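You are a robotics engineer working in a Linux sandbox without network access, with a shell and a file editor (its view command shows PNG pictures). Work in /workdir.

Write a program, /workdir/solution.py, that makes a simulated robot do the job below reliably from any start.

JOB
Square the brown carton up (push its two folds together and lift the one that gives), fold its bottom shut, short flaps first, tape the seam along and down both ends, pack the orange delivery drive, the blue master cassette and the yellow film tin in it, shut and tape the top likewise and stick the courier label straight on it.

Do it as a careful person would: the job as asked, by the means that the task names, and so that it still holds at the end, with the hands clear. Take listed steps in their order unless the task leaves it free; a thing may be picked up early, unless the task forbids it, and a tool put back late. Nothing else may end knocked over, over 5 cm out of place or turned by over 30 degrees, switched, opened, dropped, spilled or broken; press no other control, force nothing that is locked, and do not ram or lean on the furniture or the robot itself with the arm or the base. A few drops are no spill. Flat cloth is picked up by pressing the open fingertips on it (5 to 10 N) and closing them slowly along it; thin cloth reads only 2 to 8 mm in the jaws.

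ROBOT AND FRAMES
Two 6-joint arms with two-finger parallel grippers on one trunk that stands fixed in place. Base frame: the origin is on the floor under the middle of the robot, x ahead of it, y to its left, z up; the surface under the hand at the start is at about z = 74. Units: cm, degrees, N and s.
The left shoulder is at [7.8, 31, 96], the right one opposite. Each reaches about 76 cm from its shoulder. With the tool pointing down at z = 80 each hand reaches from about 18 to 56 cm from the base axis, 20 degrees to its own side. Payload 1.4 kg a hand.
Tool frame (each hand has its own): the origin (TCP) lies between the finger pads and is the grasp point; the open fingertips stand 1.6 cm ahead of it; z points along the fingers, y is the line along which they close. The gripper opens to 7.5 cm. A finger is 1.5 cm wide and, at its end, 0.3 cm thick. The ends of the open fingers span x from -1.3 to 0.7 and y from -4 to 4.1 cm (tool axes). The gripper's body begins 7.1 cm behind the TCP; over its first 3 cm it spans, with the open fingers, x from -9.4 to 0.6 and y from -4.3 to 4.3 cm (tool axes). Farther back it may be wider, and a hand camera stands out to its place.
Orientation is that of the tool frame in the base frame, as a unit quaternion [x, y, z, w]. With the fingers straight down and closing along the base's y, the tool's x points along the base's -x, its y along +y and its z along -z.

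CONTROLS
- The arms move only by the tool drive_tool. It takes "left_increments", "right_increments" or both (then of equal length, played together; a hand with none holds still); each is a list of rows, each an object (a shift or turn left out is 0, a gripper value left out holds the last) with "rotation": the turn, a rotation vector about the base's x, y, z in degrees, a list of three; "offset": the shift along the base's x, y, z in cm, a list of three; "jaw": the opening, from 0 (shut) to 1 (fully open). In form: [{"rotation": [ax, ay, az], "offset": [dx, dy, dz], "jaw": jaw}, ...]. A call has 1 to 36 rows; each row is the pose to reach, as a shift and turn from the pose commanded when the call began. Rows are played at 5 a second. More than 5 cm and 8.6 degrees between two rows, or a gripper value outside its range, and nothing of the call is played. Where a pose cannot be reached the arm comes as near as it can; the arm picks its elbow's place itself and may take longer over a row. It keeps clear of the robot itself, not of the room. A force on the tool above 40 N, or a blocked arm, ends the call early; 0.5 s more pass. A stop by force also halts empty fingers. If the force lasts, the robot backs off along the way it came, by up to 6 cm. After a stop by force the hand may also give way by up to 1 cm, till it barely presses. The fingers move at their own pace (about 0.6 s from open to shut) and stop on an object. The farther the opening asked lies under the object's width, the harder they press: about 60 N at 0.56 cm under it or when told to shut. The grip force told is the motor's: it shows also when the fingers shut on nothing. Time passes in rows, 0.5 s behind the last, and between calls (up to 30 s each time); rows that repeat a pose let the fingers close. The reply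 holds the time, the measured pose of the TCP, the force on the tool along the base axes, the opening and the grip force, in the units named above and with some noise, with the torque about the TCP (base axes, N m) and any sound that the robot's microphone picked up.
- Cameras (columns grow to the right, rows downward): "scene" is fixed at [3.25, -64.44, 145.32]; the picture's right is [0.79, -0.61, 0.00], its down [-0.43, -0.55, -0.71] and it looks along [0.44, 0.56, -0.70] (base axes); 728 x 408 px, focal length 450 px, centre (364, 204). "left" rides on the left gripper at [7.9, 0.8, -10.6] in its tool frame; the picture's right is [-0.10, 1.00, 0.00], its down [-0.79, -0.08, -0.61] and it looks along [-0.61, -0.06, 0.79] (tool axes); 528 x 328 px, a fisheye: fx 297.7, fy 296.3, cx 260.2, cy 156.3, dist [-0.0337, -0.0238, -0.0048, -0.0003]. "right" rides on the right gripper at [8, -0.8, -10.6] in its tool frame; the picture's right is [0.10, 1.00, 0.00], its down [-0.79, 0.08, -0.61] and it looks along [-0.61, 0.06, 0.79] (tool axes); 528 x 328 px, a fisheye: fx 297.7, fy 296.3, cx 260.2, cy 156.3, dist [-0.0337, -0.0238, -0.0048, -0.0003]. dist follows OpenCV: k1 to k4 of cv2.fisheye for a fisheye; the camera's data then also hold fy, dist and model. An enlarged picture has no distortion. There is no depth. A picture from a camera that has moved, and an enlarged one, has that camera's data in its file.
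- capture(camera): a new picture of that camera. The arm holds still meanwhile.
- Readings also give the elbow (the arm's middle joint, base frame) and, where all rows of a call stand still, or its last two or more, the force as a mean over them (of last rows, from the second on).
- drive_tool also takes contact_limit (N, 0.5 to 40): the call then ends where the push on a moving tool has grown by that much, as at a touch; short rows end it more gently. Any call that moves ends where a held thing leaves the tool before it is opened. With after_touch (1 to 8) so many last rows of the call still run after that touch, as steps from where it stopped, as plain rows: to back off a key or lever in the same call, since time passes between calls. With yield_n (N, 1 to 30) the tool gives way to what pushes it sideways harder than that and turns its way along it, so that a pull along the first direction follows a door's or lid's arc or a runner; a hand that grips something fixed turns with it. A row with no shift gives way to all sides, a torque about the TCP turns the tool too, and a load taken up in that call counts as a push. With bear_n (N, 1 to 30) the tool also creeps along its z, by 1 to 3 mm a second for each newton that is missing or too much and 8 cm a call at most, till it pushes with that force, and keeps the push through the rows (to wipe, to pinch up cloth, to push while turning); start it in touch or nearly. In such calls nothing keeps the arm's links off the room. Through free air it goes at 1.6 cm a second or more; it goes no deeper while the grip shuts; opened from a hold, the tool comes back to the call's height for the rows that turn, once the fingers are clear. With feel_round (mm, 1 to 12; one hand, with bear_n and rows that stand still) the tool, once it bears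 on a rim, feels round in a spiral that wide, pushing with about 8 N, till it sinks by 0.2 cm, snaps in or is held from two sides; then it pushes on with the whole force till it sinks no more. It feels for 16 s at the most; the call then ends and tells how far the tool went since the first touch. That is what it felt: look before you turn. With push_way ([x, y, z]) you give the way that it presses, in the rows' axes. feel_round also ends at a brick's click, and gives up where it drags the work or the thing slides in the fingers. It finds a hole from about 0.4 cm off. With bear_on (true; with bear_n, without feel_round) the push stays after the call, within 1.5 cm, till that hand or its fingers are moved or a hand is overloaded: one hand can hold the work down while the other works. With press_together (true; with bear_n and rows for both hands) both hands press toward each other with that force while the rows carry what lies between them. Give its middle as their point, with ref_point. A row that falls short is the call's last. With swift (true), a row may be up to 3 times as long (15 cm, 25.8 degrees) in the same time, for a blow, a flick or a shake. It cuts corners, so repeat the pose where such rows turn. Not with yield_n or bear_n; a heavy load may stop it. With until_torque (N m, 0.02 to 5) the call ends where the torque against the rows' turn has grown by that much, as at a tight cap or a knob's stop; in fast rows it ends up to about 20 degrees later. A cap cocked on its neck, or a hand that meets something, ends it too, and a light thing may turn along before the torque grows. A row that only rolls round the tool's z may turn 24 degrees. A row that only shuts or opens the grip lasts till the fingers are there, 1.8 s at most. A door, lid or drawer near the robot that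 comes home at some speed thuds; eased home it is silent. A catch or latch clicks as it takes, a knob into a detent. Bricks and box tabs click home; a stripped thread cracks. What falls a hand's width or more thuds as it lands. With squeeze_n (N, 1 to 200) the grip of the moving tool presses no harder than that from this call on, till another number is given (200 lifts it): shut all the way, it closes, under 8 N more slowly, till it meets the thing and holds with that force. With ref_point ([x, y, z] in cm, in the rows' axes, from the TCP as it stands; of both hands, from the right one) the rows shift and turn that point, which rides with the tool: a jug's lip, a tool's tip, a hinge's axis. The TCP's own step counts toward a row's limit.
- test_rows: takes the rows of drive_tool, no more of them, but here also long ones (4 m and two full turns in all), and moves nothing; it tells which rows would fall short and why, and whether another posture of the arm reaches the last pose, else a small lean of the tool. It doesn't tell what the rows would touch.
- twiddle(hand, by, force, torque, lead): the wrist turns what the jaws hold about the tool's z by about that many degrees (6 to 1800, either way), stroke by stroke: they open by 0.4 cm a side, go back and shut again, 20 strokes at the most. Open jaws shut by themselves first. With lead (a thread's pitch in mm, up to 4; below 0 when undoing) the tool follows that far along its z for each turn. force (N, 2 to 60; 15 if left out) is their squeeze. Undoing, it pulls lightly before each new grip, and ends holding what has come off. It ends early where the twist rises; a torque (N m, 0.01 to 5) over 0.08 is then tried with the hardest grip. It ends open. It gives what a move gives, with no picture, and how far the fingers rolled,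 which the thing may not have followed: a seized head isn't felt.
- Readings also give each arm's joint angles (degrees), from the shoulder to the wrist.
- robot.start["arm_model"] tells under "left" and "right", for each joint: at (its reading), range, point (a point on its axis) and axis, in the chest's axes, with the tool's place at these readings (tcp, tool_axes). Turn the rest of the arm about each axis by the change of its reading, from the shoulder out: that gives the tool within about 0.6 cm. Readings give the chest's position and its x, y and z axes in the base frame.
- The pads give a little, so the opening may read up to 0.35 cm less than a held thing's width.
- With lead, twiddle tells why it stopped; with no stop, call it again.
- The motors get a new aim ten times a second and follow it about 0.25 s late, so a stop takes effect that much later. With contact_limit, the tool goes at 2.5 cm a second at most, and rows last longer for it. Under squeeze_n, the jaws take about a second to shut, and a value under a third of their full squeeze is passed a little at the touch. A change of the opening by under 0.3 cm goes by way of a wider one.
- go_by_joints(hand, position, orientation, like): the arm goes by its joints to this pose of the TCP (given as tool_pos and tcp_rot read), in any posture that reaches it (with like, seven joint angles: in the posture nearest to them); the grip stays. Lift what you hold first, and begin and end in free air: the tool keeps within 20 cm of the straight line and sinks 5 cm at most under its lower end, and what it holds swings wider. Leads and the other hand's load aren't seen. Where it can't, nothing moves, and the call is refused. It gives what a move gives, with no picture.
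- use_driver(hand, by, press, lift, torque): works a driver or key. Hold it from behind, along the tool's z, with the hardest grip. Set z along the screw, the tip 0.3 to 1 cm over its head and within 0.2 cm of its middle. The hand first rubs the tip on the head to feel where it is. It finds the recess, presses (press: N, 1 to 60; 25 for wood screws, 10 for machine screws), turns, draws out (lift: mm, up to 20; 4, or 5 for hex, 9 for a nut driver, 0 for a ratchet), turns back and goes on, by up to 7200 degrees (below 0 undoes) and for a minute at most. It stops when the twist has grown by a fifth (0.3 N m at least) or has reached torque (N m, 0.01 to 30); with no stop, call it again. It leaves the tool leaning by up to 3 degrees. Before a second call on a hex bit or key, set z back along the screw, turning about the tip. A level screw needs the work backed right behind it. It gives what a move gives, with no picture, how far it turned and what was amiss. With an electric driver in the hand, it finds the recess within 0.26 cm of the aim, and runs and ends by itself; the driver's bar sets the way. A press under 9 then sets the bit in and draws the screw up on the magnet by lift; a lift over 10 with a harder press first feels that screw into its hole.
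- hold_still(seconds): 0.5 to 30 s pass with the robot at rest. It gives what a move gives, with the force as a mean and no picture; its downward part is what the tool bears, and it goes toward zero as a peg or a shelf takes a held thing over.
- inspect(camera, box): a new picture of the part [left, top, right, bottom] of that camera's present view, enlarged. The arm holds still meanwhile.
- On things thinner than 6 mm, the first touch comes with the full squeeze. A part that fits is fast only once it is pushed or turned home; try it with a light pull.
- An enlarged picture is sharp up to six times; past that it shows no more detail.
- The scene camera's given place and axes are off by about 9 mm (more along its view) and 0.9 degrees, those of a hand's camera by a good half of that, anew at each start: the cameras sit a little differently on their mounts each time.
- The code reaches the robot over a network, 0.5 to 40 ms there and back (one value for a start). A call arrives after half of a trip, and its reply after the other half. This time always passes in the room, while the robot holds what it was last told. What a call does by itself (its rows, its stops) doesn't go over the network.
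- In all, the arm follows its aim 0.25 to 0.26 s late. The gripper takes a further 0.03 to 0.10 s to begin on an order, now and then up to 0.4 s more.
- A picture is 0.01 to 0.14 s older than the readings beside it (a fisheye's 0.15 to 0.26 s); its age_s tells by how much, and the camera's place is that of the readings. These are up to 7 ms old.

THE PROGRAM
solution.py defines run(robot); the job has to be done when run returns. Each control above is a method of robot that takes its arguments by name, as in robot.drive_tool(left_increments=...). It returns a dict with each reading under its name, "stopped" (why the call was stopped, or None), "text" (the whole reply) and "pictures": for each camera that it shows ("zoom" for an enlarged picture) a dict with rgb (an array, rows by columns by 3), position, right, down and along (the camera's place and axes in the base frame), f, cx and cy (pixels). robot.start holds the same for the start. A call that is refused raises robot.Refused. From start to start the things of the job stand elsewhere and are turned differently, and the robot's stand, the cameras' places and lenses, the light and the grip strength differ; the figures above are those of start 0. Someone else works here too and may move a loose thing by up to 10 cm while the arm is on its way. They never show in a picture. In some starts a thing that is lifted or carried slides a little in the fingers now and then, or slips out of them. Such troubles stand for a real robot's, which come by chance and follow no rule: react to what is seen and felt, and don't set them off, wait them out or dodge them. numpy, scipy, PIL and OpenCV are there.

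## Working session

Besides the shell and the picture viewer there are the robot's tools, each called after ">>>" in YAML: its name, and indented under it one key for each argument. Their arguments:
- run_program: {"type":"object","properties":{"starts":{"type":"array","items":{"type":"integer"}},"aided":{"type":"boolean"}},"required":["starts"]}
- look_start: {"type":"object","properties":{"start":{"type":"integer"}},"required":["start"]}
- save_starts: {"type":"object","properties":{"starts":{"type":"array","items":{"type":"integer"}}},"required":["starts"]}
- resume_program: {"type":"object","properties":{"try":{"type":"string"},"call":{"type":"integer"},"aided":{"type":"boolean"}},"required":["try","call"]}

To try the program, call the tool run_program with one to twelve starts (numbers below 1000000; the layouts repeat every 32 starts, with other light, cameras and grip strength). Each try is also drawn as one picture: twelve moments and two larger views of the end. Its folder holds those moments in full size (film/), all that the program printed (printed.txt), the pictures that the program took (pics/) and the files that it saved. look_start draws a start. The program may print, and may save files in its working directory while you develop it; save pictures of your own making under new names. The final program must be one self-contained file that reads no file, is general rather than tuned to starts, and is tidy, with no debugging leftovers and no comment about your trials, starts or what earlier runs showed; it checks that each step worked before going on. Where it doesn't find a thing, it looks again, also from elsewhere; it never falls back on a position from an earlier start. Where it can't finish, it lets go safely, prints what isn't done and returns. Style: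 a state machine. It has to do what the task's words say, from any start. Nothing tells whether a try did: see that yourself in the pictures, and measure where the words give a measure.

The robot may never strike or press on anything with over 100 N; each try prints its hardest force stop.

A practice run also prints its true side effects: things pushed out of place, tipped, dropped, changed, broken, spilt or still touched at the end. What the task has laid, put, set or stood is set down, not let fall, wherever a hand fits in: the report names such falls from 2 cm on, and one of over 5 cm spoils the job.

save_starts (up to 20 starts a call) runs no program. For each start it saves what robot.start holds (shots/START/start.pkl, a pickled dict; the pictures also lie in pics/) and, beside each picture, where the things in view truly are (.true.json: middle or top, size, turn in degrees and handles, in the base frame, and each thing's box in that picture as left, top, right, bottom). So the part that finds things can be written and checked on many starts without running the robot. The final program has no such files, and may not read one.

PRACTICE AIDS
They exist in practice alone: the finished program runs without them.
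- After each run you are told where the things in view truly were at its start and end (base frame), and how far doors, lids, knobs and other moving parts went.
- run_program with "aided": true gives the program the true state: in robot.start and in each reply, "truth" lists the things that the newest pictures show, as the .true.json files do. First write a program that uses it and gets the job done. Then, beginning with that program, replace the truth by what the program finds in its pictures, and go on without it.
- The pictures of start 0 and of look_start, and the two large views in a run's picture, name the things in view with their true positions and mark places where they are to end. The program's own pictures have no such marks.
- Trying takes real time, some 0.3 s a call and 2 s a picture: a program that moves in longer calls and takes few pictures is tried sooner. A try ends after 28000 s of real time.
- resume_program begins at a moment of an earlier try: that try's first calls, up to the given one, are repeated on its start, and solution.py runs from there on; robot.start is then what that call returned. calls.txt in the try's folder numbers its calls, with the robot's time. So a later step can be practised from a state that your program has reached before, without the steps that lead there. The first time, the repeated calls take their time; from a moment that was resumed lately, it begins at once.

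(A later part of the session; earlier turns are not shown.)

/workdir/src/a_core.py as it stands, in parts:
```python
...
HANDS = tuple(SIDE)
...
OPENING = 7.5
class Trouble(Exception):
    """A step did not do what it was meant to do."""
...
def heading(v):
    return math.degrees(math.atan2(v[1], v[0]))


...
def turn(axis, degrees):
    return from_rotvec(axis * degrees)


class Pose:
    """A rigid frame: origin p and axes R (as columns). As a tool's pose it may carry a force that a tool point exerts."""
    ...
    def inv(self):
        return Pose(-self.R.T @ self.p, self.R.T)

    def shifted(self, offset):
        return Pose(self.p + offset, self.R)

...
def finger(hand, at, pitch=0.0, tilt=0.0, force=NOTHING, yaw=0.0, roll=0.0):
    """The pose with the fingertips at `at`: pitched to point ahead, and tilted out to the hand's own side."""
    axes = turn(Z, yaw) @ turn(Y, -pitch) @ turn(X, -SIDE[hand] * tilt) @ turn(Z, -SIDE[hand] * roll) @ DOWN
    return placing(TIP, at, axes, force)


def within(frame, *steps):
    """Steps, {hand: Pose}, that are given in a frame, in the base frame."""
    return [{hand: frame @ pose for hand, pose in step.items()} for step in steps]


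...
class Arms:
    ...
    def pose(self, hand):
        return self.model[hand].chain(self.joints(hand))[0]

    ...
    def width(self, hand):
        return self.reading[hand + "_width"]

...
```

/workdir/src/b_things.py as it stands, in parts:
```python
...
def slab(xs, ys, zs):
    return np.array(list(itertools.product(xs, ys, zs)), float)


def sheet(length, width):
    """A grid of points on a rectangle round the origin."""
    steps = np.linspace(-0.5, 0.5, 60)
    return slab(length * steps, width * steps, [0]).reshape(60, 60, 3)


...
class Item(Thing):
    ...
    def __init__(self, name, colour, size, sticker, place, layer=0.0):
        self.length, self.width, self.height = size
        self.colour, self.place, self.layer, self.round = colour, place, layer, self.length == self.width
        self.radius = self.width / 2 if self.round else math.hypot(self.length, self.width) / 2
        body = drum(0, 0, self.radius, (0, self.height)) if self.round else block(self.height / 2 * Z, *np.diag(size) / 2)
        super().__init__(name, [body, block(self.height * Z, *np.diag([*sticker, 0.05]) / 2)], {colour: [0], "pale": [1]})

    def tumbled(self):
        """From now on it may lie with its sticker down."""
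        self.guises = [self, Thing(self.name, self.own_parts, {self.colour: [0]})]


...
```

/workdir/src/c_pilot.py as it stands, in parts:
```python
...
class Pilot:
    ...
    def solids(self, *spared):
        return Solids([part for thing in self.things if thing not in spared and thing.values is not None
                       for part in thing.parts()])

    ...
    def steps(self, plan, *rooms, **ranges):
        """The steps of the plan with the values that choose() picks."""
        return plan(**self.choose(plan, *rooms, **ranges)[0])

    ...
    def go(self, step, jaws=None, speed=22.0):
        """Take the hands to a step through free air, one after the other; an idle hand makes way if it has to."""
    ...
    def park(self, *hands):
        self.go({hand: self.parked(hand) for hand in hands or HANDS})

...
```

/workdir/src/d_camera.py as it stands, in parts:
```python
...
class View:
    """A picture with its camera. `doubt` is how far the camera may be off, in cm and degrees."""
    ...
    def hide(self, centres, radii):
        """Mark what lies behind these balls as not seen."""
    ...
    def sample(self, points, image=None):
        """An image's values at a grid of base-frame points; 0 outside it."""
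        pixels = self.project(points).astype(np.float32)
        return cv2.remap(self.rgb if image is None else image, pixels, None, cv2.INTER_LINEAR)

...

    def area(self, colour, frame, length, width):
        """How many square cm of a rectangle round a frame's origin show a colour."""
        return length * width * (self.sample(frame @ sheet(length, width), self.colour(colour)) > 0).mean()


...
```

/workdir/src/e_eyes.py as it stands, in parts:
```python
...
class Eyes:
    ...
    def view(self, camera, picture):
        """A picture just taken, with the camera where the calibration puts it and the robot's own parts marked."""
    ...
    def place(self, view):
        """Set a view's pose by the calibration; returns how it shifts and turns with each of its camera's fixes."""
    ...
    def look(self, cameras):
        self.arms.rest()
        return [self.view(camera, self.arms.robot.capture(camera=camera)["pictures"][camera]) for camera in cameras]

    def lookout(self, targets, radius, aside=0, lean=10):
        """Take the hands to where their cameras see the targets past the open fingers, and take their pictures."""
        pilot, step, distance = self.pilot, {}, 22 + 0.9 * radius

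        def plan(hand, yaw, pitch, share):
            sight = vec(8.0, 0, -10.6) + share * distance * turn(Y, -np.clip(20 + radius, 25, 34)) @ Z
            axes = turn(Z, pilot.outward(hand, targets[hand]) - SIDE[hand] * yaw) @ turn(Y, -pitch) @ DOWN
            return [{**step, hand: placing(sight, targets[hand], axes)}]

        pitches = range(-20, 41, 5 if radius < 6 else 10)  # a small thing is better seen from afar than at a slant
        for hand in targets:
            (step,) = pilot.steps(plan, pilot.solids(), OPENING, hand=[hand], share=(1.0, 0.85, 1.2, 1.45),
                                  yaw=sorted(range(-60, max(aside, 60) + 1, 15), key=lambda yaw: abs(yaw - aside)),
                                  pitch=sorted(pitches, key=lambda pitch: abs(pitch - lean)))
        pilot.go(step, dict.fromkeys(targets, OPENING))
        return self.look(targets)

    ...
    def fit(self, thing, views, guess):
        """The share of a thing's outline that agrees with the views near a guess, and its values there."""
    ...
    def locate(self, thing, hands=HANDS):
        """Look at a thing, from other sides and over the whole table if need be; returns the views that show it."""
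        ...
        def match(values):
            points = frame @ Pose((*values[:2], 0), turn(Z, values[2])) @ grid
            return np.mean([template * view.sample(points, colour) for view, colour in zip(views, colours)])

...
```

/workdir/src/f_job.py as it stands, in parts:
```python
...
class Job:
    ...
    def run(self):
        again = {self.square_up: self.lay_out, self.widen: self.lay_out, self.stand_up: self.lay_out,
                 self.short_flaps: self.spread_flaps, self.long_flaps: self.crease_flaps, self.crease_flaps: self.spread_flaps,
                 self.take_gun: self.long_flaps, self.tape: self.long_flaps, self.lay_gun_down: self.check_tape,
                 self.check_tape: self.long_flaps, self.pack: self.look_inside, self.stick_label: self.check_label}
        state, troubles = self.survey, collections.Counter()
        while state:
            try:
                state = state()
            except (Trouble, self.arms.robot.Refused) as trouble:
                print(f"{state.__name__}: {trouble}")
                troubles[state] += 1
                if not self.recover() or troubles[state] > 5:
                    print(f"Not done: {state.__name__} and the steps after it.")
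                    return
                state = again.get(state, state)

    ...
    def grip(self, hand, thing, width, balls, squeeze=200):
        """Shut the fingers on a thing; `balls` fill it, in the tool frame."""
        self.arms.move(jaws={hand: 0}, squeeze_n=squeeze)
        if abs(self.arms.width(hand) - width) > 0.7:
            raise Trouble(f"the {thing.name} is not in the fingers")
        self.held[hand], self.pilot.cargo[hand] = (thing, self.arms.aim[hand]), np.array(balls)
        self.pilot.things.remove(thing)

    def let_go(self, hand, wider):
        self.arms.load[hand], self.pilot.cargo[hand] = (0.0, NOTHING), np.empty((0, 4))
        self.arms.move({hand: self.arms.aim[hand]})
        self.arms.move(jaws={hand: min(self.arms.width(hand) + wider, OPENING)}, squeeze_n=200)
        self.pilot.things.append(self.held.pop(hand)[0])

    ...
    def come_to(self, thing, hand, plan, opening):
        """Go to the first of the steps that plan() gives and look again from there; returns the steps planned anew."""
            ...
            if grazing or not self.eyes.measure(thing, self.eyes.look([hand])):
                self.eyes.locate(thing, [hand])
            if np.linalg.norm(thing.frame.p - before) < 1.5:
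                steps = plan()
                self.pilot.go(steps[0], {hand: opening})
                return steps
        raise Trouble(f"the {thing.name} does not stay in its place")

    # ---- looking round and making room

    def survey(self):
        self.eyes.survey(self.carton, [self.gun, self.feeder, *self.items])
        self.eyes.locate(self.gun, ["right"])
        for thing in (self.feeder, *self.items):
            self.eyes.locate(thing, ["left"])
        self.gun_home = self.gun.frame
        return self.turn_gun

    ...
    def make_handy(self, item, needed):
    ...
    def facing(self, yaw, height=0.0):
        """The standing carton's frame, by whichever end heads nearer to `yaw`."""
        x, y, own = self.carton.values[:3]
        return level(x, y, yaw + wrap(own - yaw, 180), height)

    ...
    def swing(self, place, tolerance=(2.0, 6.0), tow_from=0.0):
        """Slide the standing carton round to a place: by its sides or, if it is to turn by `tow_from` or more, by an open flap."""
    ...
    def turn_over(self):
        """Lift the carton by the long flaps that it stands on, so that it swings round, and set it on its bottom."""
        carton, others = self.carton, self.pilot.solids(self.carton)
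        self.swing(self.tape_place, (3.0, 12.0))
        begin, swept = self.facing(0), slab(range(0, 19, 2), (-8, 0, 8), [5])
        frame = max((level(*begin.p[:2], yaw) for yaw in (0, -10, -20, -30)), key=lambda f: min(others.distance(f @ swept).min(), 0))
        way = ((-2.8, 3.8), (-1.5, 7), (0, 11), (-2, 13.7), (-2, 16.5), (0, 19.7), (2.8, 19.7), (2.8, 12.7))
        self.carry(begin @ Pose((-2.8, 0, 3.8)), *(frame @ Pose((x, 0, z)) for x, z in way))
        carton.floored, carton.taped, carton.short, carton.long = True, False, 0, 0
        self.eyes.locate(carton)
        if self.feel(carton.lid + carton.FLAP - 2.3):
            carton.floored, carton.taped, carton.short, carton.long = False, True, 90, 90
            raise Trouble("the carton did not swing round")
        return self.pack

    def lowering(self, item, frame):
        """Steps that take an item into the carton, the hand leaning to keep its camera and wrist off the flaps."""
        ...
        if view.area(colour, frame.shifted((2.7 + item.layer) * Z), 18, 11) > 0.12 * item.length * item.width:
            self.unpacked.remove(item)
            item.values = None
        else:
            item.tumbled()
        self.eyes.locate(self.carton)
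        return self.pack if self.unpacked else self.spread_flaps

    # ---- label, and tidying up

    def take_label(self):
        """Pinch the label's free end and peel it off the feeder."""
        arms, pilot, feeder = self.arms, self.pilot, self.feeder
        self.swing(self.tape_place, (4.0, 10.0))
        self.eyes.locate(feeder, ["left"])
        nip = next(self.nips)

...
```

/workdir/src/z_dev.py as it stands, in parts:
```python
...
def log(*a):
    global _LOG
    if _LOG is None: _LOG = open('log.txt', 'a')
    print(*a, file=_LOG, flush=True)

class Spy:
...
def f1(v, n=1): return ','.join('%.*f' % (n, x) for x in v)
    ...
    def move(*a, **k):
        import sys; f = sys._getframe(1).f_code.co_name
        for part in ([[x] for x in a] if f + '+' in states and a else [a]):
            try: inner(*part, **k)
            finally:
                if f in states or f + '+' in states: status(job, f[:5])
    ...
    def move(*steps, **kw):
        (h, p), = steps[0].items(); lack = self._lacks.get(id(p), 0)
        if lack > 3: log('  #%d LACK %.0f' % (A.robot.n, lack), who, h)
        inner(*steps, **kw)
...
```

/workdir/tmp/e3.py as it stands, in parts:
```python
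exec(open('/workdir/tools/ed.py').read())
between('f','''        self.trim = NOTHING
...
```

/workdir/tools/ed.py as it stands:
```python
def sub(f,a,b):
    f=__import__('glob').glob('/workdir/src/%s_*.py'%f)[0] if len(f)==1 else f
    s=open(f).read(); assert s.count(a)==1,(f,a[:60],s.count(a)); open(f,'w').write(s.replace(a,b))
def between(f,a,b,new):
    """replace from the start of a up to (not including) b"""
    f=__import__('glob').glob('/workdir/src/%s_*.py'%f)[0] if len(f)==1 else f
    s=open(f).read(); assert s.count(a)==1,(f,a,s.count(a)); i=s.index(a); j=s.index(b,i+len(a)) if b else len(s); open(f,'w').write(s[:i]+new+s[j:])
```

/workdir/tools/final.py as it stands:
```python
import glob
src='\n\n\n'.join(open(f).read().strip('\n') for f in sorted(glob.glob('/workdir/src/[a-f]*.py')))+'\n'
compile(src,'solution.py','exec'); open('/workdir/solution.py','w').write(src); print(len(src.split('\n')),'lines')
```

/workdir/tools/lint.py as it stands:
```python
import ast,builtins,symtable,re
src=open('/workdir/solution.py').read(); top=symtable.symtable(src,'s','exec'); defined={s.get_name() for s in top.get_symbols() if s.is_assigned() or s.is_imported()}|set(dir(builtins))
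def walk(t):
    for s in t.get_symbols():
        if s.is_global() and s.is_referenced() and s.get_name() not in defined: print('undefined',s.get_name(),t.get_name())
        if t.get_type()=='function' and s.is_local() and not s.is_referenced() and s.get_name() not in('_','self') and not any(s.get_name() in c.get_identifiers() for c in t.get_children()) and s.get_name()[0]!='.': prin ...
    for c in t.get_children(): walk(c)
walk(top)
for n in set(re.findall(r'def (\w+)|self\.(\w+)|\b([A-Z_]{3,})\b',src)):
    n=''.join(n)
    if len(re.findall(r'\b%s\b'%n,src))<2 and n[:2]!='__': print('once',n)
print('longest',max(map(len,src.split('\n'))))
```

```bash
cd /workdir && timeout 200 python3 tools/jumps.py 2>&1 | grep -v "flap \|label \|wall\|long_flaps [ob]\| clear " | cut -c1-140 | head -40; sed -n 577,760p src/f_job.py
```

```text
070_start1/r 97 t107 square_up orange delivery drive [-1.2  2.4  0. ] hand 22 -> 22
070_start1/r 97 t107 square_up yellow film tin [5.3 5.7 0. ] hand 15 -> 22
079_start12/ 456 t636  brown carton [10.5  6.1  0. ] hand 30 -> 14
079_start13/ 449 t610 pack brown carton [2.3 2.1 0. ] hand 22 -> 13
079_start42/ 615 t837 spread_flaps brown carton [-2.  -3.3  0. ] hand 30 -> 40
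082_start58/ 427 t580 look_inside brown carton [-4.7 -3.5  0. ] hand 37 -> 19
082_start58/ 475 t643 pack blue master cassette [1.6 2.9 0. ] hand 27 -> 23
082_start58/ 496 t671 pack yellow t-shirt [ -0.9 -13.4   0.2] hand 15 -> 36
082_start59/ 74 t84  blue master cassette [7.4 0.6 0. ] hand 15 -> 25
084_start136 505 t696 long_flaps yellow film tin [-5.3 -7.4  0. ] hand 16 -> 14
084_start138 554 t763 spread_flaps orange delivery drive [ -1.4 -20.3   0. ] hand 16 -> 27
084_start138 554 t763 spread_flaps blue master cassette [ -0.4 -20.7  -0.1] hand 15 -> 23
084_start143 361 t494 pack orange delivery drive [-2.2 -4.8  0. ] hand 14 -> 6
087_start236 435 t604 crease_flaps orange delivery drive [  0.4 -17.    0. ] hand 15 -> 15
087_start236 435 t604 crease_flaps blue master cassette [ -1.2 -13.5   0. ] hand 14 -> 13
087_start236 461 t648 crease_flaps orange delivery drive [1.7 3.7 0. ] hand 18 -> 13
087_start236 461 t648 crease_flaps blue master cassette [1.8 3.7 0. ] hand 16 -> 10
087_start238 518 t707 crease_flaps orange delivery drive [1.7 3.6 0. ] hand 17 -> 12
087_start238 518 t707 crease_flaps blue master cassette [1.7 3.5 0. ] hand 15 -> 9
087_start239 417 t572 crease_flaps orange delivery drive [  5.5 -12.1   0. ] hand 14 -> 20
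087_start239 443 t613 crease_flaps orange delivery drive [1.8 3.7 0. ] hand 18 -> 13
087_start239 443 t613 crease_flaps blue master cassette [1.9 3.8 0. ] hand 16 -> 10
087_start240 509 t690 crease_flaps orange delivery drive [ -0.3 -16.9   0. ] hand 15 -> 15
087_start241 433 t596 crease_flaps orange delivery drive [  4.5 -16.6   0. ] hand 16 -> 16
087_start241 460 t640 crease_flaps orange delivery drive [1.9 3.2 0. ] hand 19 -> 13
087_start241 460 t640 crease_flaps blue master cassette [1.9 3.4 0. ] hand 17 -> 10
087_start243 582 t816 pack brown carton [-5.8 -7.2  0. ] hand 34 -> 17
087_start243 582 t816 pack orange delivery drive [-5.6 -7.1  0. ] hand 29 -> 19
087_start243 584 t819 pack orange delivery drive [-3. -5.  0.] hand 18 -> 11
087_start243 609 t853 spread_flaps orange delivery drive [12.8  8.4  0. ] hand 15 -> 15
087_start243 609 t853 spread_flaps blue master cassette [1.3 2.4 0. ] hand 29 -> 19
087_start243 609 t853 spread_flaps yellow film tin [15.9  7.3  0. ] hand 16 -> 21
087_start243 635 t894 spread_flaps blue master cassette [1.3 3.6 0. ] hand 16 -> 14
087_start243 676 t959 short_flaps blue master cassette [1.5 3.2 0. ] hand 16 -> 14
087_start245 434 t590 crease_flaps orange delivery drive [  4.6 -12.4   0. ] hand 15 -> 20
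087_start245 460 t631 crease_flaps orange delivery drive [1.8 3.4 0. ] hand 18 -> 13
087_start245 460 t631 crease_flaps blue master cassette [1.9 3.5 0. ] hand 16 -> 10
087_start246 420 t589 crease_flaps orange delivery drive [  0.8 -16.3   0. ] hand 15 -> 15
087_start246 446 t629 crease_flaps blue master cassette [1.5 3.5 0. ] hand 16 -> 10
    def facing(self, yaw, height=0.0):
        """The standing carton's frame, by whichever end heads nearer to `yaw`."""
        x, y, own = self.carton.values[:3]
        return level(x, y, yaw + wrap(own - yaw, 180), height)

    def fold(self, steps, stops, speed, slack=3.5):
        """Fold a flap with each hand. At the stops the fingertips must have kept up, or they go back the way they came."""
        arms = self.arms
        self.pilot.go(steps[0], dict.fromkeys(HANDS, 0))
        for first, last in zip((0, *stops), stops):
            arms.move(*steps[first + 1:last + 1], speed=speed)
            if arms.lag() > slack:
                arms.move(*({hand: pose.shifted(NOTHING) for hand, pose in step.items()} for step in steps[last::-1]), speed=speed)
                raise Trouble("a flap did not fold")

    def spread_flaps(self):
        """Ease the long flaps apart, since the short ones catch on a long flap that leans in."""
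        carton = self.carton
        if carton.long:
            return self.long_flaps
        self.swing(level(*self.flat_place.p[:2], 80), (15.0, 35.0))
        frame = self.facing(80, carton.lid + 4.9)

        def plan(pitch, tilt):
            return [{hand: finger(hand, frame @ (side * y * Y + z * Z), pitch, tilt, side * push * frame.R[:, 1])
                     for hand, side in SIDE.items()}
                    for y, z, push in ((4, 4, 0), (4, 0, 0), (5.8, 0, 0), (7.3, 0, 3), (5.8, 0, 0), (4.5, 0, 0), (4.5, 4, 0))]

        over, *steps = self.pilot.steps(plan, self.pilot.solids(carton), pitch=(15, 25, 35), tilt=(30, 22, 38))
        self.pilot.go(over, dict.fromkeys(HANDS, 0))
        self.arms.move(*steps, speed=6)
        self.eyes.locate(carton)
        return self.short_flaps if carton.floored else self.true_up

    def short_flaps(self):
        """Bend the short flaps far in, so that they spring back level; one hand folds while the other steadies the carton."""
        carton = self.carton
        frame = self.facing(90, carton.waist + carton.SHORT_HINGE) @ Pose(R=turn(Z, -90))
        stagger = np.interp(carton.values[3], (60, 85, 95, 120), (-2.4, 0, 0, 2.4))  # staggered fingertips push the carton square

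        def plan(hand, pitch, tilt):
            def on(angle, push=0.0, gap=0.0, lower=0.0):
                c, s, _ = spoke(angle)
                normal = vec(0, c, s)
                aside = SIDE[hand] * stagger * np.interp(angle, (45, 85), (1, 0)) * X
                reach = np.interp(angle, (0, 34, 51), (4.4, 4.7, 5.6)) - lower
                at = vec(-1.2, 10.17 - reach * s, reach * c) + (0.4 + gap) * normal - aside
                tilts = (tilt if carton.floored else tilt + 20, tilt, 18, 7)
                return either(hand, at, pitch, np.interp(angle, (0, 28, 90, 155), tilts), push * (aside / 10 - normal))

            fold = [on(angle, min(0.25 * angle, 5.5)) for angle in np.linspace(0, 120, 8)]
            bend, wait, gap = [on(138, 5.5), on(156, 6), on(156, 6), on(138, 4), on(120, 2.5)], [on(120, 4)] * 5, 3 + abs(stagger) / 2
            if hand == "left":
                steps = [on(0, 0, gap), *fold[:6], *fold[5:6] * 8, *fold[6:], *bend, *wait]
            else:
                on_wall = [on(0, push, off, 5.4) for push, off in ((0, gap), (0, 0), (3, 0), (3, 0), (3, 0), (1.5, 0), (0, 0), (0, 2))]
                steps = [*on_wall, on(0, 0, 2), *fold, *wait, *bend]
            return within(frame, *steps, on(95), on(75), on(75, 0, 9))

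        steps = self.pilot.pair(plan, self.pilot.solids(carton), tilt=(40, 30, 20), pitch=(16, 20))
        self.fold(steps, (4, 12, 18, 23), 6)
        self.arms.move(*steps[24:], speed=6)
        carton.short = 88
        self.eyes.locate(carton)
        return self.long_flaps

    def carry(self, *way):
        """Take the standing carton between two fingertips, one on each long side, and their middle through the frames."""
        def plan(hand, pitch, tilt):
            def at(frame, push=4.0, gap=0.0):
                return within(frame, either(hand, (7.1 + gap) * Y, pitch, tilt, -push * Y))[0]

            return [at(way[0], 0, 3), at(way[0], 0), *map(at, way), at(way[-1], 0), at(way[-1], 0, 3.5)]

        for tilts in ((60, 55, 50), (44, 38, 32)):  # the steeper the fingers, the less they hold
            beside, *steps = self.pilot.pair(plan, self.pilot.solids(self.carton), pitch=(15, 25, 35, 45, 55), tilt=tilts)
            if min(map(self.pilot.margin, steps)) > -0.3:
                break
        self.pilot.go(beside, dict.fromkeys(HANDS, 0))
        self.arms.move(*steps, speed=5)

    def swing(self, place, tolerance=(2.0, 6.0), tow_from=0.0):
        """Slide the standing carton round to a place: by its sides or, if it is to turn by `tow_from` or more, by an open flap."""
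        carton = self.carton
        for _ in range(4):
            begin = self.facing(heading(place.R[:, 0]))
            if (begin.gap(place) < tolerance).all():
                return
            if carton.long or begin.gap(place)[1] < tow_from:
                self.carry(*(begin.toward(place, share).shifted(3.8 * Z) for share in (0, 0.5, 1)))
            else:
                self.tow(begin, place)
            carton.values[:3] = *place.p[:2], heading(place.R[:, 0])
            self.eyes.locate(carton)
            tolerance = 1.25 * np.array(tolerance)
        raise Trouble("the carton did not slide to its place")

    def tow(self, begin, place):
        """Pinch an open long flap and draw the carton by it."""
        arms, least = self.arms, wrap(heading(place.R[:, 0]) - heading(begin.R[:, 0]))

        def plan(hand, side, back, lean, pitch, angle):
            hold = Pose((0, side * 6.67, self.carton.lid + 4.4), turn(Z, back) @ turn(Y, -lean) @ DOWN)
            way = [Pose(begin.toward(place, share).p, turn(Z, share * angle) @ begin.R) @ hold for share in np.linspace(0, 1, 7)]
            first, last = (Pose(pose.p + 5 * Z, turn(spoke(self.pilot.outward(hand, pose.p) - 90), pitch) @ pose.R)
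                           for pose in (way[0], way[-1]))
            return [{hand: pose} for pose in (first, *way, last)]

        steps = self.pilot.steps(plan, self.pilot.solids(self.carton), hand=("right", "left"), side=(1, -1), back=(0, 180),
                                 lean=(0, 15, -15, 30, -30), pitch=(10, 25), angle=(least, least - math.copysign(180, least)))
        (hand,) = steps[0]
        self.pilot.park(OTHER[hand])
        self.pilot.go(steps[0], {hand: 4.5})
        arms.move(steps[1], speed=6)
        arms.move(jaws={hand: 0})
        arms.move(*steps[2:-1], spin=30, speed=10)
        arms.move(jaws={hand: 3.5})
        arms.move(steps[-1], speed=8)

    @staticmethod
    def on_long_flap(x, angle, gap):
        """The place and the push of the left fingertips on a long flap that is folded by an angle, in the lid's frame."""
        c, s, _ = spoke(angle)
        normal = vec(0, c, s)
        return vec(x, 6.67 - 5.4 * s, 5.4 * c - 0.18) + (0.4 + gap) * normal, -min(0.3 * angle, 7.5) * (gap == 0) * normal

    def crease_flaps(self):
        """Crease the long flaps in turn. The other hand holds against the wall, staggered so as to push the carton square."""
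        carton = self.carton

        def plan(hand, folder, pitch):
            x = SIDE[folder] * (-2 if carton.floored else 2)

            def on(angle, gap=0.0):
                at, push = self.on_long_flap(x - 1, angle, gap)
                push[0] = push[1] * x / 7
                if hand == folder:
                    return either(hand, at, pitch, 48 - angle * 20 / 90, push)
                return either(hand, (-x - 1, 7 + gap, -1.5), pitch, 55, push * (-1, 1, 0))

            return within(self.facing(0, carton.lid), on(0, 2.5), *map(on, (0, 10, 25, 40, 55, 70, 88)), on(50, 0.5), on(10, 3))

        for hand in () if carton.long else HANDS:
            self.swing(self.tape_place, (3.0, 9.0), tow_from=35)
            steps = self.pilot.pair(plan, self.pilot.solids(carton), folder=[hand], pitch=(15, 25, 35, 45, 55))
            self.fold(steps, (5, 7), 4, 4.5)
            self.arms.move(*steps[8:], speed=6)
            carton.long = carton.SPRUNG if hand == HANDS[-1] else 0
            self.eyes.locate(carton)
        return self.long_flaps

    def long_flaps(self):
        """Fold both long flaps down and leave the left hand's open fingers across the seam."""
        carton, arms = self.carton, self.arms
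        self.swing(self.tape_place)
        lid = self.facing(0, carton.lid)

        def plan(hand, pitch, x):
            def on(angle, gap=0.0):
                at, push = self.on_long_flap(x, angle, gap)
                return either(hand, at, pitch, 48 - angle * 20 / 90, push)

            return within(lid, on(0, 2.5), *map(on, (0, 10, 25, 40, 55, 70, 80, 90)))

        steps = self.pilot.pair(plan, self.pilot.solids(carton), pitch=(15, 25, 35, 45, 55), x=(0, -2, -4))
        self.fold(steps, (5, 8), 4, 6.0 if carton.long else 3.5)
        if any((lid.inv() @ arms.tip(hand))[2] > 1.8 for hand in HANDS):
            raise Trouble("the long flaps did not go down")
        carton.long = 90

        def spread(y, z, press=0.0):
            return {"left": finger("left", (-4.3, y, z), 33, 0, -press * Z)}

        keep = finger("right", lid.inv() @ arms.tip("right"), 10, 52, -8.5 * Z)
        arms.move(*within(lid, {"left": finger("left", (-2, 4.3, 7.5), 35, 20), "right": keep}))
        arms.move(*within(lid, spread(1.8, 6.5)), jaws={"left": 3.6})
        arms.move(*within(lid, spread(1.3, 4), spread(0.1, 2.5, 5), spread(-0.3, 0.5, 8), spread(-0.1, 0.5, 22)), speed=4)
        arms.move(*within(lid, {"right": finger("right", (0, -10, 6), 10, 52)}))
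        return self.take_gun

    # ---- taping

    def slide_gun(self, goal):
        """Slide the gun round over the table by its handle."""
```

```bash
cd /workdir && cp -r src old/src_087 && grep -n "\.area(\|lowering(\|mended" src/*.py | cut -c1-170; cat exp/a3.py; cat exp/a2.py; grep -n "def finger(" -A8 src/a_core.py; python3 - <<'E'
import glob,re,numpy as np
mv=[]
for f in glob.glob('/workdir/runs/08[0-7]*/log.txt'):
    prev=None
    for l in open(f):
        m=re.match(r'#(\d+) t\d+ == (\w+).*box ([-\d.]+),([-\d.]+)',l)
        if m:
            p=np.array([float(m.group(3)),float(m.group(4))])
            if m.group(2)=='short_flaps' and prev is not None: mv.append(round(float(np.linalg.norm(p-prev)),1))
            prev=p
print(sorted(mv)[-25:],len(mv))
E
```

```text
src/f_job.py:145:        self.far_end_heard, self.mended = False, collections.Counter()
src/f_job.py:270:            return [step for item in self.items for step in self.lowering(item, level(*spot[:2], yaw))]
src/f_job.py:832:            self.mended[carton.floored] += 1
src/f_job.py:833:            if self.mended[carton.floored] < 3:
src/f_job.py:867:    def lowering(self, item, frame):
src/f_job.py:882:        over, low, down = self.lowering(item, frame)
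src/f_job.py:904:        self.pilot.go(self.lowering(item, frame)[0], {"left": OPENING})
src/f_job.py:907:        if view.area(colour, frame.shifted((2.7 + item.layer) * Z), 18, 11) > 0.12 * item.length * item.width:
src/f_job.py:944:        if match < 0.25 and behind.area("pale", feeder.frame @ Pose((0.9, 0, 7.5)), 5, 5) > 10:
# whole job with real vision; logs errors against the truth (if aided)
import functools, builtins
def instrument(job,s):
    E=job.eyes; aided=bool(s.T); inner=E.measure; fit=E.fit; F=[]
    def f(*a): r=fit(*a); F.append(r); return r
    def measure(t,views,*a):
        F.clear(); ok=inner(t,views,*a); sh,v=max(F,key=lambda r:r[0]); e=0*v
        if aided:
            try: e=v-true_values(s.T,s.fresh,t); e[2]=wrap(e[2],180)*(t.name!='film tin')
            except Exception: pass
        if not ok or sh<.5 or (abs(e)>vec(2.5,1.5,5,6,15)[:len(e)]).any(): log('  #%d see %s %s %.2f err %s'%(s.n,t.name.split()[-1],'' if ok else 'NO',sh,f1(e)))
        print(s.n,t.name,'%.2f'%sh,f1(e),file=open('shares.txt','a'))
        return ok
    E.measure,E.fit=measure,f
    sight=Taper.sight
    def logged(self,*views):
        before=self.lid; sight(self,*views); log('  #%d sight shift %.1f roller'%(s.n,(before.inv()@self.lid.p)[1]),f1(self.roller())); aided and status(job,'  ')
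    Taper.sight=logged; roll=Taper.roll; U=[]
    Taper.roll=lambda *a,**k:(lambda r:(U.append('.x'[r]),r)[1])(roll(*a,**k))
    for nm,w in (('up_far_end','on the far end'),('begin_seam','on the flaps'),('finish_seam','along the seam'),('down_near_end','on the near end')):
        setattr(Taper,nm,lambda t,g=getattr(Taper,nm),w=w:(U.clear(),g(t),log('  #%d'%s.n,w,''.join(U)))[1])
    fl=E.find_label; E.find_label=lambda *a:(lambda r:(log('  #%d label %.2f skew %.1f'%(s.n,*r)),r)[1])(fl(*a))
    tc=E.tape_contrast; E.tape_contrast=lambda *a:(lambda r:(log('  #%d contrast'%s.n,' '.join('--' if np.isnan(x) else '%.0f'%(100*x) for x in r)),r)[1])(tc(*a))
    ar=View.area; View.area=lambda v,c,*a:(lambda r:(print(s.n,'area',c,'%.1f'%r,file=open('shares.txt','a')),r)[1])(ar(v,c,*a))
    pu=job.arms.push
    def push(*a):
        import sys; r=pu(*a)
        if sys._getframe(1).f_code.co_name=='feel': print(s.n,'feel',f1(r),file=open('shares.txt','a'))
        return r
    job.arms.push=push; lg=job.arms.lag
    job.arms.lag=lambda:(lambda r:(print(s.n,'lag %.1f'%r,file=open('shares.txt','a')),r)[1])(lg())
    globals()['print']=lambda *a,**k: builtins.print(*a,**k) if 'file' in k else (log('!! #%d'%s.n,*a),aided and ':' in str(a[0]) and 'Not done' not in a[0] and status(job,'  '))
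    fold=job.fold
    def logged_fold(steps,stops,*a):
        fold(steps,stops,*a)
        if stops==(5,7) and aided: status(job,'  creased')
    job.fold=logged_fold
    def wrapstate(name):
        g=getattr(job,name)
        @functools.wraps(g)
        def state():
            t0=time.process_time(); nxt=g()
            if aided: status(job,'== %s'%name)
            else: log('#%d t%.0f == %s'%(s.n,job.arms.reading['t'],name))
            snapshot(job,nxt and nxt.__name__); s.save()
            if name=='plan': log('  front %.0f flat'%E.front,f1(job.flat_place.p[:2],0),'tape',f1(job.tape_place.p[:2],0),'%.0f'%heading(job.tape_place.R[:,0]),'pack',f1(job.pack_place.p[:2],0),'%.0f'%heading(job.pack_place.R[:,0]))
            if name=='look_inside' and aided and not job.unpacked:
                B,_=true_box(s.T,s.fresh); log('  ',[f1(B.inv()@s.T[TRUE_NAME[t.name]]['centre'])+' t%.0f'%s.T[TRUE_NAME[t.name]]['tilt'] for t in job.items if t not in job.unpacked])
            if name in OPT.get('v','').split(','): snap(s,job.carton.bounds()[0],18)
            return None if name==OPT.get('u') else nxt
        setattr(job,name,state)
    for n in STATES: 
        if hasattr(job,n): wrapstate(n)
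    if 'r' in OPT:
        left=[int(OPT['r'])]; rec=job.recover
        def recover(*a):
            left[0]-=1
            if left[0]<0: snap(s,job.carton.bounds()[0],25); return False
            return rec(*a)
        job.recover=recover
STATES='survey turn_gun plan clear lay_out square_up widen stand_up true_up spread_flaps short_flaps crease_flaps long_flaps take_gun tape lay_gun_down check_tape turn_over pack look_inside take_label stick_label check_label tidy'.split()
def main(s):
    job=Job(s); tin=s.T.get('yellow film tin',{'centre':[50]})['centre']; todo=[] if tin[0]>70 else [int(tin[0]*10)%3>0]; lf=job.long_flaps
    def long_flaps():
        if job.carton.floored in todo:
            todo.clear(); job.swing(job.tape_place); sw=job.swing; n=[]
            def once(*a,**k):
                n.append(1)
                if len(n)>1: raise KeyError
            job.swing=once
            try: Job.crease_flaps(job)
            except KeyError: log('  one flap creased on purpose')
            finally: job.swing=sw
        return lf()
    job.long_flaps=long_flaps
    instrument(job,s); trace_moves(job,OPT.get('t','').split(','))
    if s.saved: name=restore(job,s.saved); job.survey=getattr(job,OPT.get('s') or name)
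    job.run(); log('cpu %.0f'%time.process_time())
# whole job with real vision; logs errors against the truth (if aided)
import functools, builtins
def instrument(job,s):
    E=job.eyes; aided=bool(s.T); inner=E.measure; fit=E.fit; F=[]
    def f(*a): r=fit(*a); F.append(r); return r
    def measure(t,views,*a):
        F.clear(); ok=inner(t,views,*a); sh,v=max(F,key=lambda r:r[0]); e=0*v
        if aided:
            try: e=v-true_values(s.T,s.fresh,t); e[2]=wrap(e[2],180)*(t.name!='film tin')
            except Exception: pass
        if not ok or sh<.5 or (abs(e)>vec(2.5,1.5,5,6,15)[:len(e)]).any(): log('  #%d see %s %s %.2f err %s'%(s.n,t.name.split()[-1],'' if ok else 'NO',sh,f1(e)))
        print(s.n,t.name,'%.2f'%sh,f1(e),file=open('shares.txt','a'))
        return ok
    E.measure,E.fit=measure,f
    sight=Taper.sight
    def logged(self,*views):
        before=self.lid; sight(self,*views); log('  #%d sight shift %.1f roller'%(s.n,(before.inv()@self.lid.p)[1]),f1(self.roller())); aided and status(job,'  ')
    Taper.sight=logged; roll=Taper.roll; U=[]
    Taper.roll=lambda *a,**k:(lambda r:(U.append('.x'[r]),r)[1])(roll(*a,**k))
    for nm,w in (('up_far_end','on the far end'),('begin_seam','on the flaps'),('finish_seam','along the seam'),('down_near_end','on the near end')):
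        setattr(Taper,nm,lambda t,g=getattr(Taper,nm),w=w:(U.clear(),g(t),log('  #%d'%s.n,w,''.join(U)))[1])
    fl=E.find_label; E.find_label=lambda *a:(lambda r:(log('  #%d label %.2f skew %.1f'%(s.n,*r)),r)[1])(fl(*a))
    tc=E.tape_contrast; E.tape_contrast=lambda *a:(lambda r:(log('  #%d contrast'%s.n,' '.join('--' if np.isnan(x) else '%.0f'%(100*x) for x in r)),r)[1])(tc(*a))
    ar=View.area; View.area=lambda v,c,*a:(lambda r:(print(s.n,'area',c,'%.1f'%r,file=open('shares.txt','a')),r)[1])(ar(v,c,*a))
    pu=job.arms.push
    def push(*a):
        import sys; r=pu(*a)
        if sys._getframe(1).f_code.co_name=='feel': print(s.n,'feel',f1(r),file=open('shares.txt','a'))
        return r
    job.arms.push=push; lg=job.arms.lag
    job.arms.lag=lambda:(lambda r:(print(s.n,'lag %.1f'%r,file=open('shares.txt','a')),r)[1])(lg())
    globals()['print']=lambda *a,**k: builtins.print(*a,**k) if 'file' in k else (log('!! #%d'%s.n,*a),aided and ':' in str(a[0]) and 'Not done' not in a[0] and status(job,'  '))
    fold=job.fold
    def logged_fold(steps,stops,*a):
        fold(steps,stops,*a)
        if stops==(5,7) and aided: status(job,'  creased')
    job.fold=logged_fold
    def wrapstate(name):
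        g=getattr(job,name)
        @functools.wraps(g)
        def state():
            t0=time.process_time(); nxt=g()
            if aided: status(job,'== %s'%name)
            else: log('#%d t%.0f == %s'%(s.n,job.arms.reading['t'],name))
            snapshot(job,nxt and nxt.__name__); s.save()
            if name=='plan': log('  front %.0f flat'%E.front,f1(job.flat_place.p[:2],0),'tape',f1(job.tape_place.p[:2],0),'%.0f'%heading(job.tape_place.R[:,0]),'pack',f1(job.pack_place.p[:2],0),'%.0f'%heading(job.pack_place.R[:,0]))
            if name=='look_inside' and aided and not job.unpacked:
                B,_=true_box(s.T,s.fresh); log('  ',[f1(B.inv()@s.T[TRUE_NAME[t.name]]['centre'])+' t%.0f'%s.T[TRUE_NAME[t.name]]['tilt'] for t in job.items if t not in job.unpacked])
            if name in OPT.get('v','').split(','): snap(s,job.carton.bounds()[0],18)
            return None if name==OPT.get('u') else nxt
        setattr(job,name,state)
    for n in STATES: 
        if hasattr(job,n): wrapstate(n)
    if 'r' in OPT:
        left=[int(OPT['r'])]; rec=job.recover
        def recover(*a):
            left[0]-=1
            if left[0]<0: snap(s,job.carton.bounds()[0],25); return False
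            return rec(*a)
        job.recover=recover
STATES='survey turn_gun plan clear lay_out square_up widen stand_up true_up spread_flaps short_flaps crease_flaps long_flaps take_gun tape lay_gun_down check_tape turn_over pack look_inside take_label stick_label check_label tidy'.split()
def main(s):
    job=Job(s); instrument(job,s); trace_moves(job,OPT.get('t','').split(','))
    if s.saved: name=restore(job,s.saved); job.survey=getattr(job,OPT.get('s') or name)
    job.run(); log('cpu %.0f'%time.process_time())
104:def finger(hand, at, pitch=0.0, tilt=0.0, force=NOTHING, yaw=0.0, roll=0.0):
105-    """The pose with the fingertips at `at`: pitched to point ahead, and tilted out to the hand's own side."""
106-    axes = turn(Z, yaw) @ turn(Y, -pitch) @ turn(X, -SIDE[hand] * tilt) @ turn(Z, -SIDE[hand] * roll) @ DOWN
107-    return placing(TIP, at, axes, force)
108-
109-
110-def within(frame, *steps):
111-    """Steps, {hand: Pose}, that are given in a frame, in the base frame."""
112-    return [{hand: frame @ pose for hand, pose in step.items()} for step in steps]
[0.3, 0.3, 0.3, 0.3, 0.3, 0.3, 0.4, 0.4, 0.4, 0.4, 0.4, 0.4, 0.4, 0.4, 0.4, 0.4, 0.5, 0.7, 0.7, 0.7, 0.9, 0.9, 1.1, 1.2, 5.6] 139
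```

```bash
cd /workdir && python3 - <<'E'
exec(open('tools/ed.py').read())
s=open('src/f_job.py').read()
a=s.index('    def lowering(self, item, frame):'); b=s.index('    # ---- label, and tidying up')
s=s[:a]+'''    @staticmethod
    def lowering(item, frame, spot=None):
        """Steps that take the left hand to an item's place in the carton, leaning to keep its camera and wrist off the flaps."""
        x, y = spot or (item.place, -1.1)
        end = math.copysign(1, x)
        x, y, tilt = end * np.clip(abs(x) + item.offset, 1.3, 6.2), np.clip(y, -2.3, 2.3), end * np.clip(10 * y, -11, 11)
        return within(frame, *({"left": finger("left", (x, y, z), -12 if item.layer else -17, tilt, yaw=90 + 90 * end)}
                               for z in (20, 6 + item.layer, 2.1 + item.layer)))

    def packing_frame(self):
        """The frame of the open carton, once it stands where it is packed."""
        self.swing(self.pack_place, (3.0, 10.0))
        return self.facing(heading(self.pack_place.R[:, 0]))

    def take(self, item, grasp, *up):
        self.arms.move(grasp, speed=6)
        self.grip("left", item, item.width, [(side * (item.length / 2 - 3) - item.offset, 0, 1.0, 2.5) for side in (1, -1)], 30)
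        item.set_down = False
        self.arms.move(*up, speed=8)

    def pick_up(self):
        """Take the next item from the table."""
        pilot, item, frame = self.pilot, self.unpacked[0], self.packing_frame()
        pilot.park("right")
        self.eyes.locate(item, ["left"])
        self.make_handy(item, [frame @ slab((-13, 13), (-9.5, 9.5), (0, 9))])

        def plan(yaw, lean):
            return within(item.frame @ Pose(R=turn(Z, yaw)), *({"left": finger("left", (-item.offset, 0, z), -lean)} for z in (5, 0.45)))

        above, grasp = self.come_to(item, "left", lambda: pilot.steps(
            plan, pilot.solids(item), OPENING, yaw=range(0, 360, 45 if item.round else 180),
            lean=np.arange(12 if item.layer else 17, -4, -2.5)), OPENING)
        self.take(item, grasp, above)
        return self.put_in

    def put_in(self):
        """Set the item down in the carton, if that still stands under it; in doubt, the right hand comes to look."""
        carton, arms, pilot, cargo = self.carton, self.arms, self.pilot, self.pilot.cargo["left"]
        over, low, down = self.lowering(self.unpacked[0], self.facing(heading(self.pack_place.R[:, 0])))
        pilot.go(over)
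        (view,) = self.eyes.look(["left"])
        view.hide(arms.pose("left") @ cargo[:, :3], cargo[:, 3] + 1.5)
        share, values = self.eyes.fit(carton, [view], carton.values)
        if share < 0.6 or math.dist(values[:2], carton.values[:2]) > 2:
            self.check_unmoved(["right"])
            pilot.park("right")
        arms.move(low, speed=10)
        arms.move(down, speed=4)
        self.unpacked[0].set_down = arms.width("left") > 1
        self.let_go("left", 1.2)
        arms.move(low, over, speed=10)
        return self.look_inside

    def look_inside(self):
        """See whether the item lies in the carton; if not, or if it has fallen in, it is fetched again."""
        item, frame = self.unpacked[0], self.packing_frame()
        self.pilot.go(self.lowering(item, frame)[0], {"left": OPENING})
        (view,) = self.eyes.look(["left"])
        self.check_unmoved()
        colour = "vivid orange" if item.colour == "orange" else item.colour  # the card round it is a dull orange
        area, middle = view.patch(colour, frame.shifted((2.7 + item.layer) * Z), 18, 11)
        if area < 0.12 * item.length * item.width:
            item.tumbled()
        elif not item.set_down and self.mended[item] < 2:
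            item.values[:2] = middle[:2]
            return self.take_out
        else:
            self.unpacked.remove(item)
            item.values = None
        return self.pick_up if self.unpacked else self.spread_flaps

    def take_out(self):
        """Take up an item that has fallen into the carton, so as to set it down in its place."""
        item, frame = self.unpacked[0], self.facing(heading(self.pack_place.R[:, 0]), -0.8)
        over, low, down = self.lowering(item, frame, tuple((frame.inv() @ item.frame.p)[:2]))
        self.mended[item] += 1
        self.pilot.park("right")
        self.pilot.go(over, {"left": OPENING})
        self.arms.move(low, speed=10)
        self.take(item, down, low, over)
        return self.put_in

'''+s[b:]
open('src/f_job.py','w').write(s)
sub('f','''        return self.pack

''','''        return self.pick_up

''')
sub('f','''                 self.check_tape: self.long_flaps, self.pack: self.look_inside, self.stick_label: self.check_label}''','''                 self.check_tape: self.long_flaps, self.stick_label: self.check_label,
                 **dict.fromkeys((self.pick_up, self.put_in, self.take_out), self.look_inside)}''')
sub('f','''        carton.short = 88
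        self.eyes.locate(carton)''','''        carton.short = 88
        self.check_unmoved()''')
sub('f','''    # ---- looking round and making room
''','''    def check_unmoved(self, hands=HANDS):
        before = self.carton.frame.p
        self.eyes.locate(self.carton, hands)
        if math.dist(self.carton.frame.p, before) > 2.5:
            raise Trouble("the carton has been moved")

    # ---- looking round and making room
''')
sub('f','''behind.area("pale", feeder.frame @ Pose((0.9, 0, 7.5)), 5, 5) > 10''','''behind.patch("pale", feeder.frame @ Pose((0.9, 0, 7.5)), 5, 5)[0] > 10''')
sub('d','''    def area(self, colour, frame, length, width):
        """How many square cm of a rectangle round a frame's origin show a colour."""
        return length * width * (self.sample(frame @ sheet(length, width), self.colour(colour)) > 0).mean()''','''    def patch(self, colour, frame, length, width):
        """How many square cm of a rectangle round a frame's origin show a colour, and where their middle is."""
        points = frame @ sheet(length, width)
        shows = self.sample(points, self.colour(colour)) > 0
        return length * width * shows.mean(), points[shows].mean(0) if shows.any() else frame.p''')
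sub('b','''        self.radius = self.width / 2''','''        self.offset, self.set_down = max(2.5 - abs(place), 0), False  # the offset of the fingers from its middle
        self.radius = self.width / 2''')
sub('e','''        pilot, step, distance = self.pilot, {}, 22 + 0.9 * radius
''','''        pilot, step, distance = self.pilot, {}, 22 + 0.9 * radius
        targets = {hand: target for hand, target in targets.items() if not len(pilot.cargo[hand])}
''')
sub('e','"""Take the hands to where their cameras','"""Take the empty hands to where their cameras')
a=open('exp/a2.py').read()
a=a.replace("ar=View.area; View.area=lambda v,c,*a:(lambda r:(print(s.n,'area',c,'%.1f'%r,","ar=View.patch; View.patch=lambda v,c,*a:(lambda r:(print(s.n,'area',c,'%.1f'%r[0],f1(r[1]),").replace(" pack look_inside"," pick_up put_in take_out look_inside")
a=a.replace("def f(*a): r=fit(*a); F.append(r); return r","def f(*a):\n        import sys; r=fit(*a); F.append(r)\n        if sys._getframe(1).f_code.co_name=='put_in': log('  #%d over %.2f'%(s.n,r[0]),f1(r[1]-a[2]))\n        return r")
open('exp/a2.py','w').write(a)
E
grep -n "cargo" src/f_job.py | cut -c1-170; sed -n 118,150p src/z_dev.py; python3 tools/final.py; python3 tools/lint.py | grep -v unused
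```

```text
173:                    pose, empty = arms.pose(hand), not len(pilot.cargo[hand])
197:        self.held[hand], self.pilot.cargo[hand] = (thing, self.arms.aim[hand]), np.array(balls)
201:        self.arms.load[hand], self.pilot.cargo[hand] = (0.0, NOTHING), np.empty((0, 4))
912:        carton, arms, pilot, cargo = self.carton, self.arms, self.pilot, self.pilot.cargo["left"]
916:        view.hide(arms.pose("left") @ cargo[:, :3], cargo[:, 3] + 1.5)
982:        pilot.cargo["left"] = np.array([(0, 0, z, 4.0) for z in (4, 8)])
987:            pilot.cargo["left"] = np.empty((0, 4))
1007:        pilot.cargo["left"] = np.zeros((1, 4))
1009:        pilot.cargo["left"] = np.empty((0, 4))
    log(t, s.carton())

def snapshot(job, state):
    A = job.arms; s, r, mv = A.robot, A.reading, A.__dict__.pop('move', None); A.robot = A.reading = None
    def enc(o):
        if isinstance(o, Pose): return ('Pose', o.__dict__)
        if isinstance(o, Thing): return ('Thing', o.name)
        if isinstance(o, dict): return {k: enc(v) for k, v in o.items()}
        if isinstance(o, (list, tuple)): return [enc(v) for v in o]
        return o
    plain = lambda o: {k: enc(v) for k, v in o.__dict__.items() if not isinstance(v, (Arms, Pilot, Eyes)) and k not in ('robot', 'reading', 'model', 'gaps') and not callable(v)}
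    d = dict(state=state, job=plain(job), arms=plain(A), pilot=plain(job.pilot), eyes=plain(job.eyes), bias={h: A.model[h].bias for h in HANDS},
             things={t.name: {k: v for k, v in t.__dict__.items() if k in ('values', 'lying', 'floored', 'short', 'long', 'taped', 'base')} for t in all_things(job)})
    s.rec[-1]['state'] = pickle.dumps(d); A.robot, A.reading = s, r
    if mv: A.move = mv
def all_things(job): return [v for v in job.__dict__.values() if isinstance(v, Thing)] + job.items
def restore(job, saved):
    d = pickle.loads(saved); names = {t.name: t for t in all_things(job)}
    def dec(o):
        if isinstance(o, tuple) and len(o) == 2 and isinstance(o[0], str): return Pose(**o[1]) if o[0] == 'Pose' else names[o[1]]
        if isinstance(o, dict): return {k: dec(v) for k, v in o.items()}
        if isinstance(o, list): return [dec(v) for v in o]
        return o
    for k, o in (('job', job), ('arms', job.arms), ('pilot', job.pilot), ('eyes', job.eyes)): o.__dict__.update(dec(d[k]))
    for h in HANDS: job.arms.model[h].bias = d['bias'][h]
    for n, v in d['things'].items(): names[n].__dict__.update(v)
    A = job.arms; c = job.carton
    if len(c.values) > 4: c.long = 90 * (c.values[4] > 60); c.taped = bool(c.long); c.values = c.values[:4]
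    if not A.robot.exact:
        rec = A.robot.rec
        for r in rec[max(k for k, r in enumerate(rec) if 'state' in r) + 1:]:
            for h in HANDS:
                if h + '_increments' in r['args']:
2172 lines
once INTER_NEAREST
once BORDER_CONSTANT
longest 140
```

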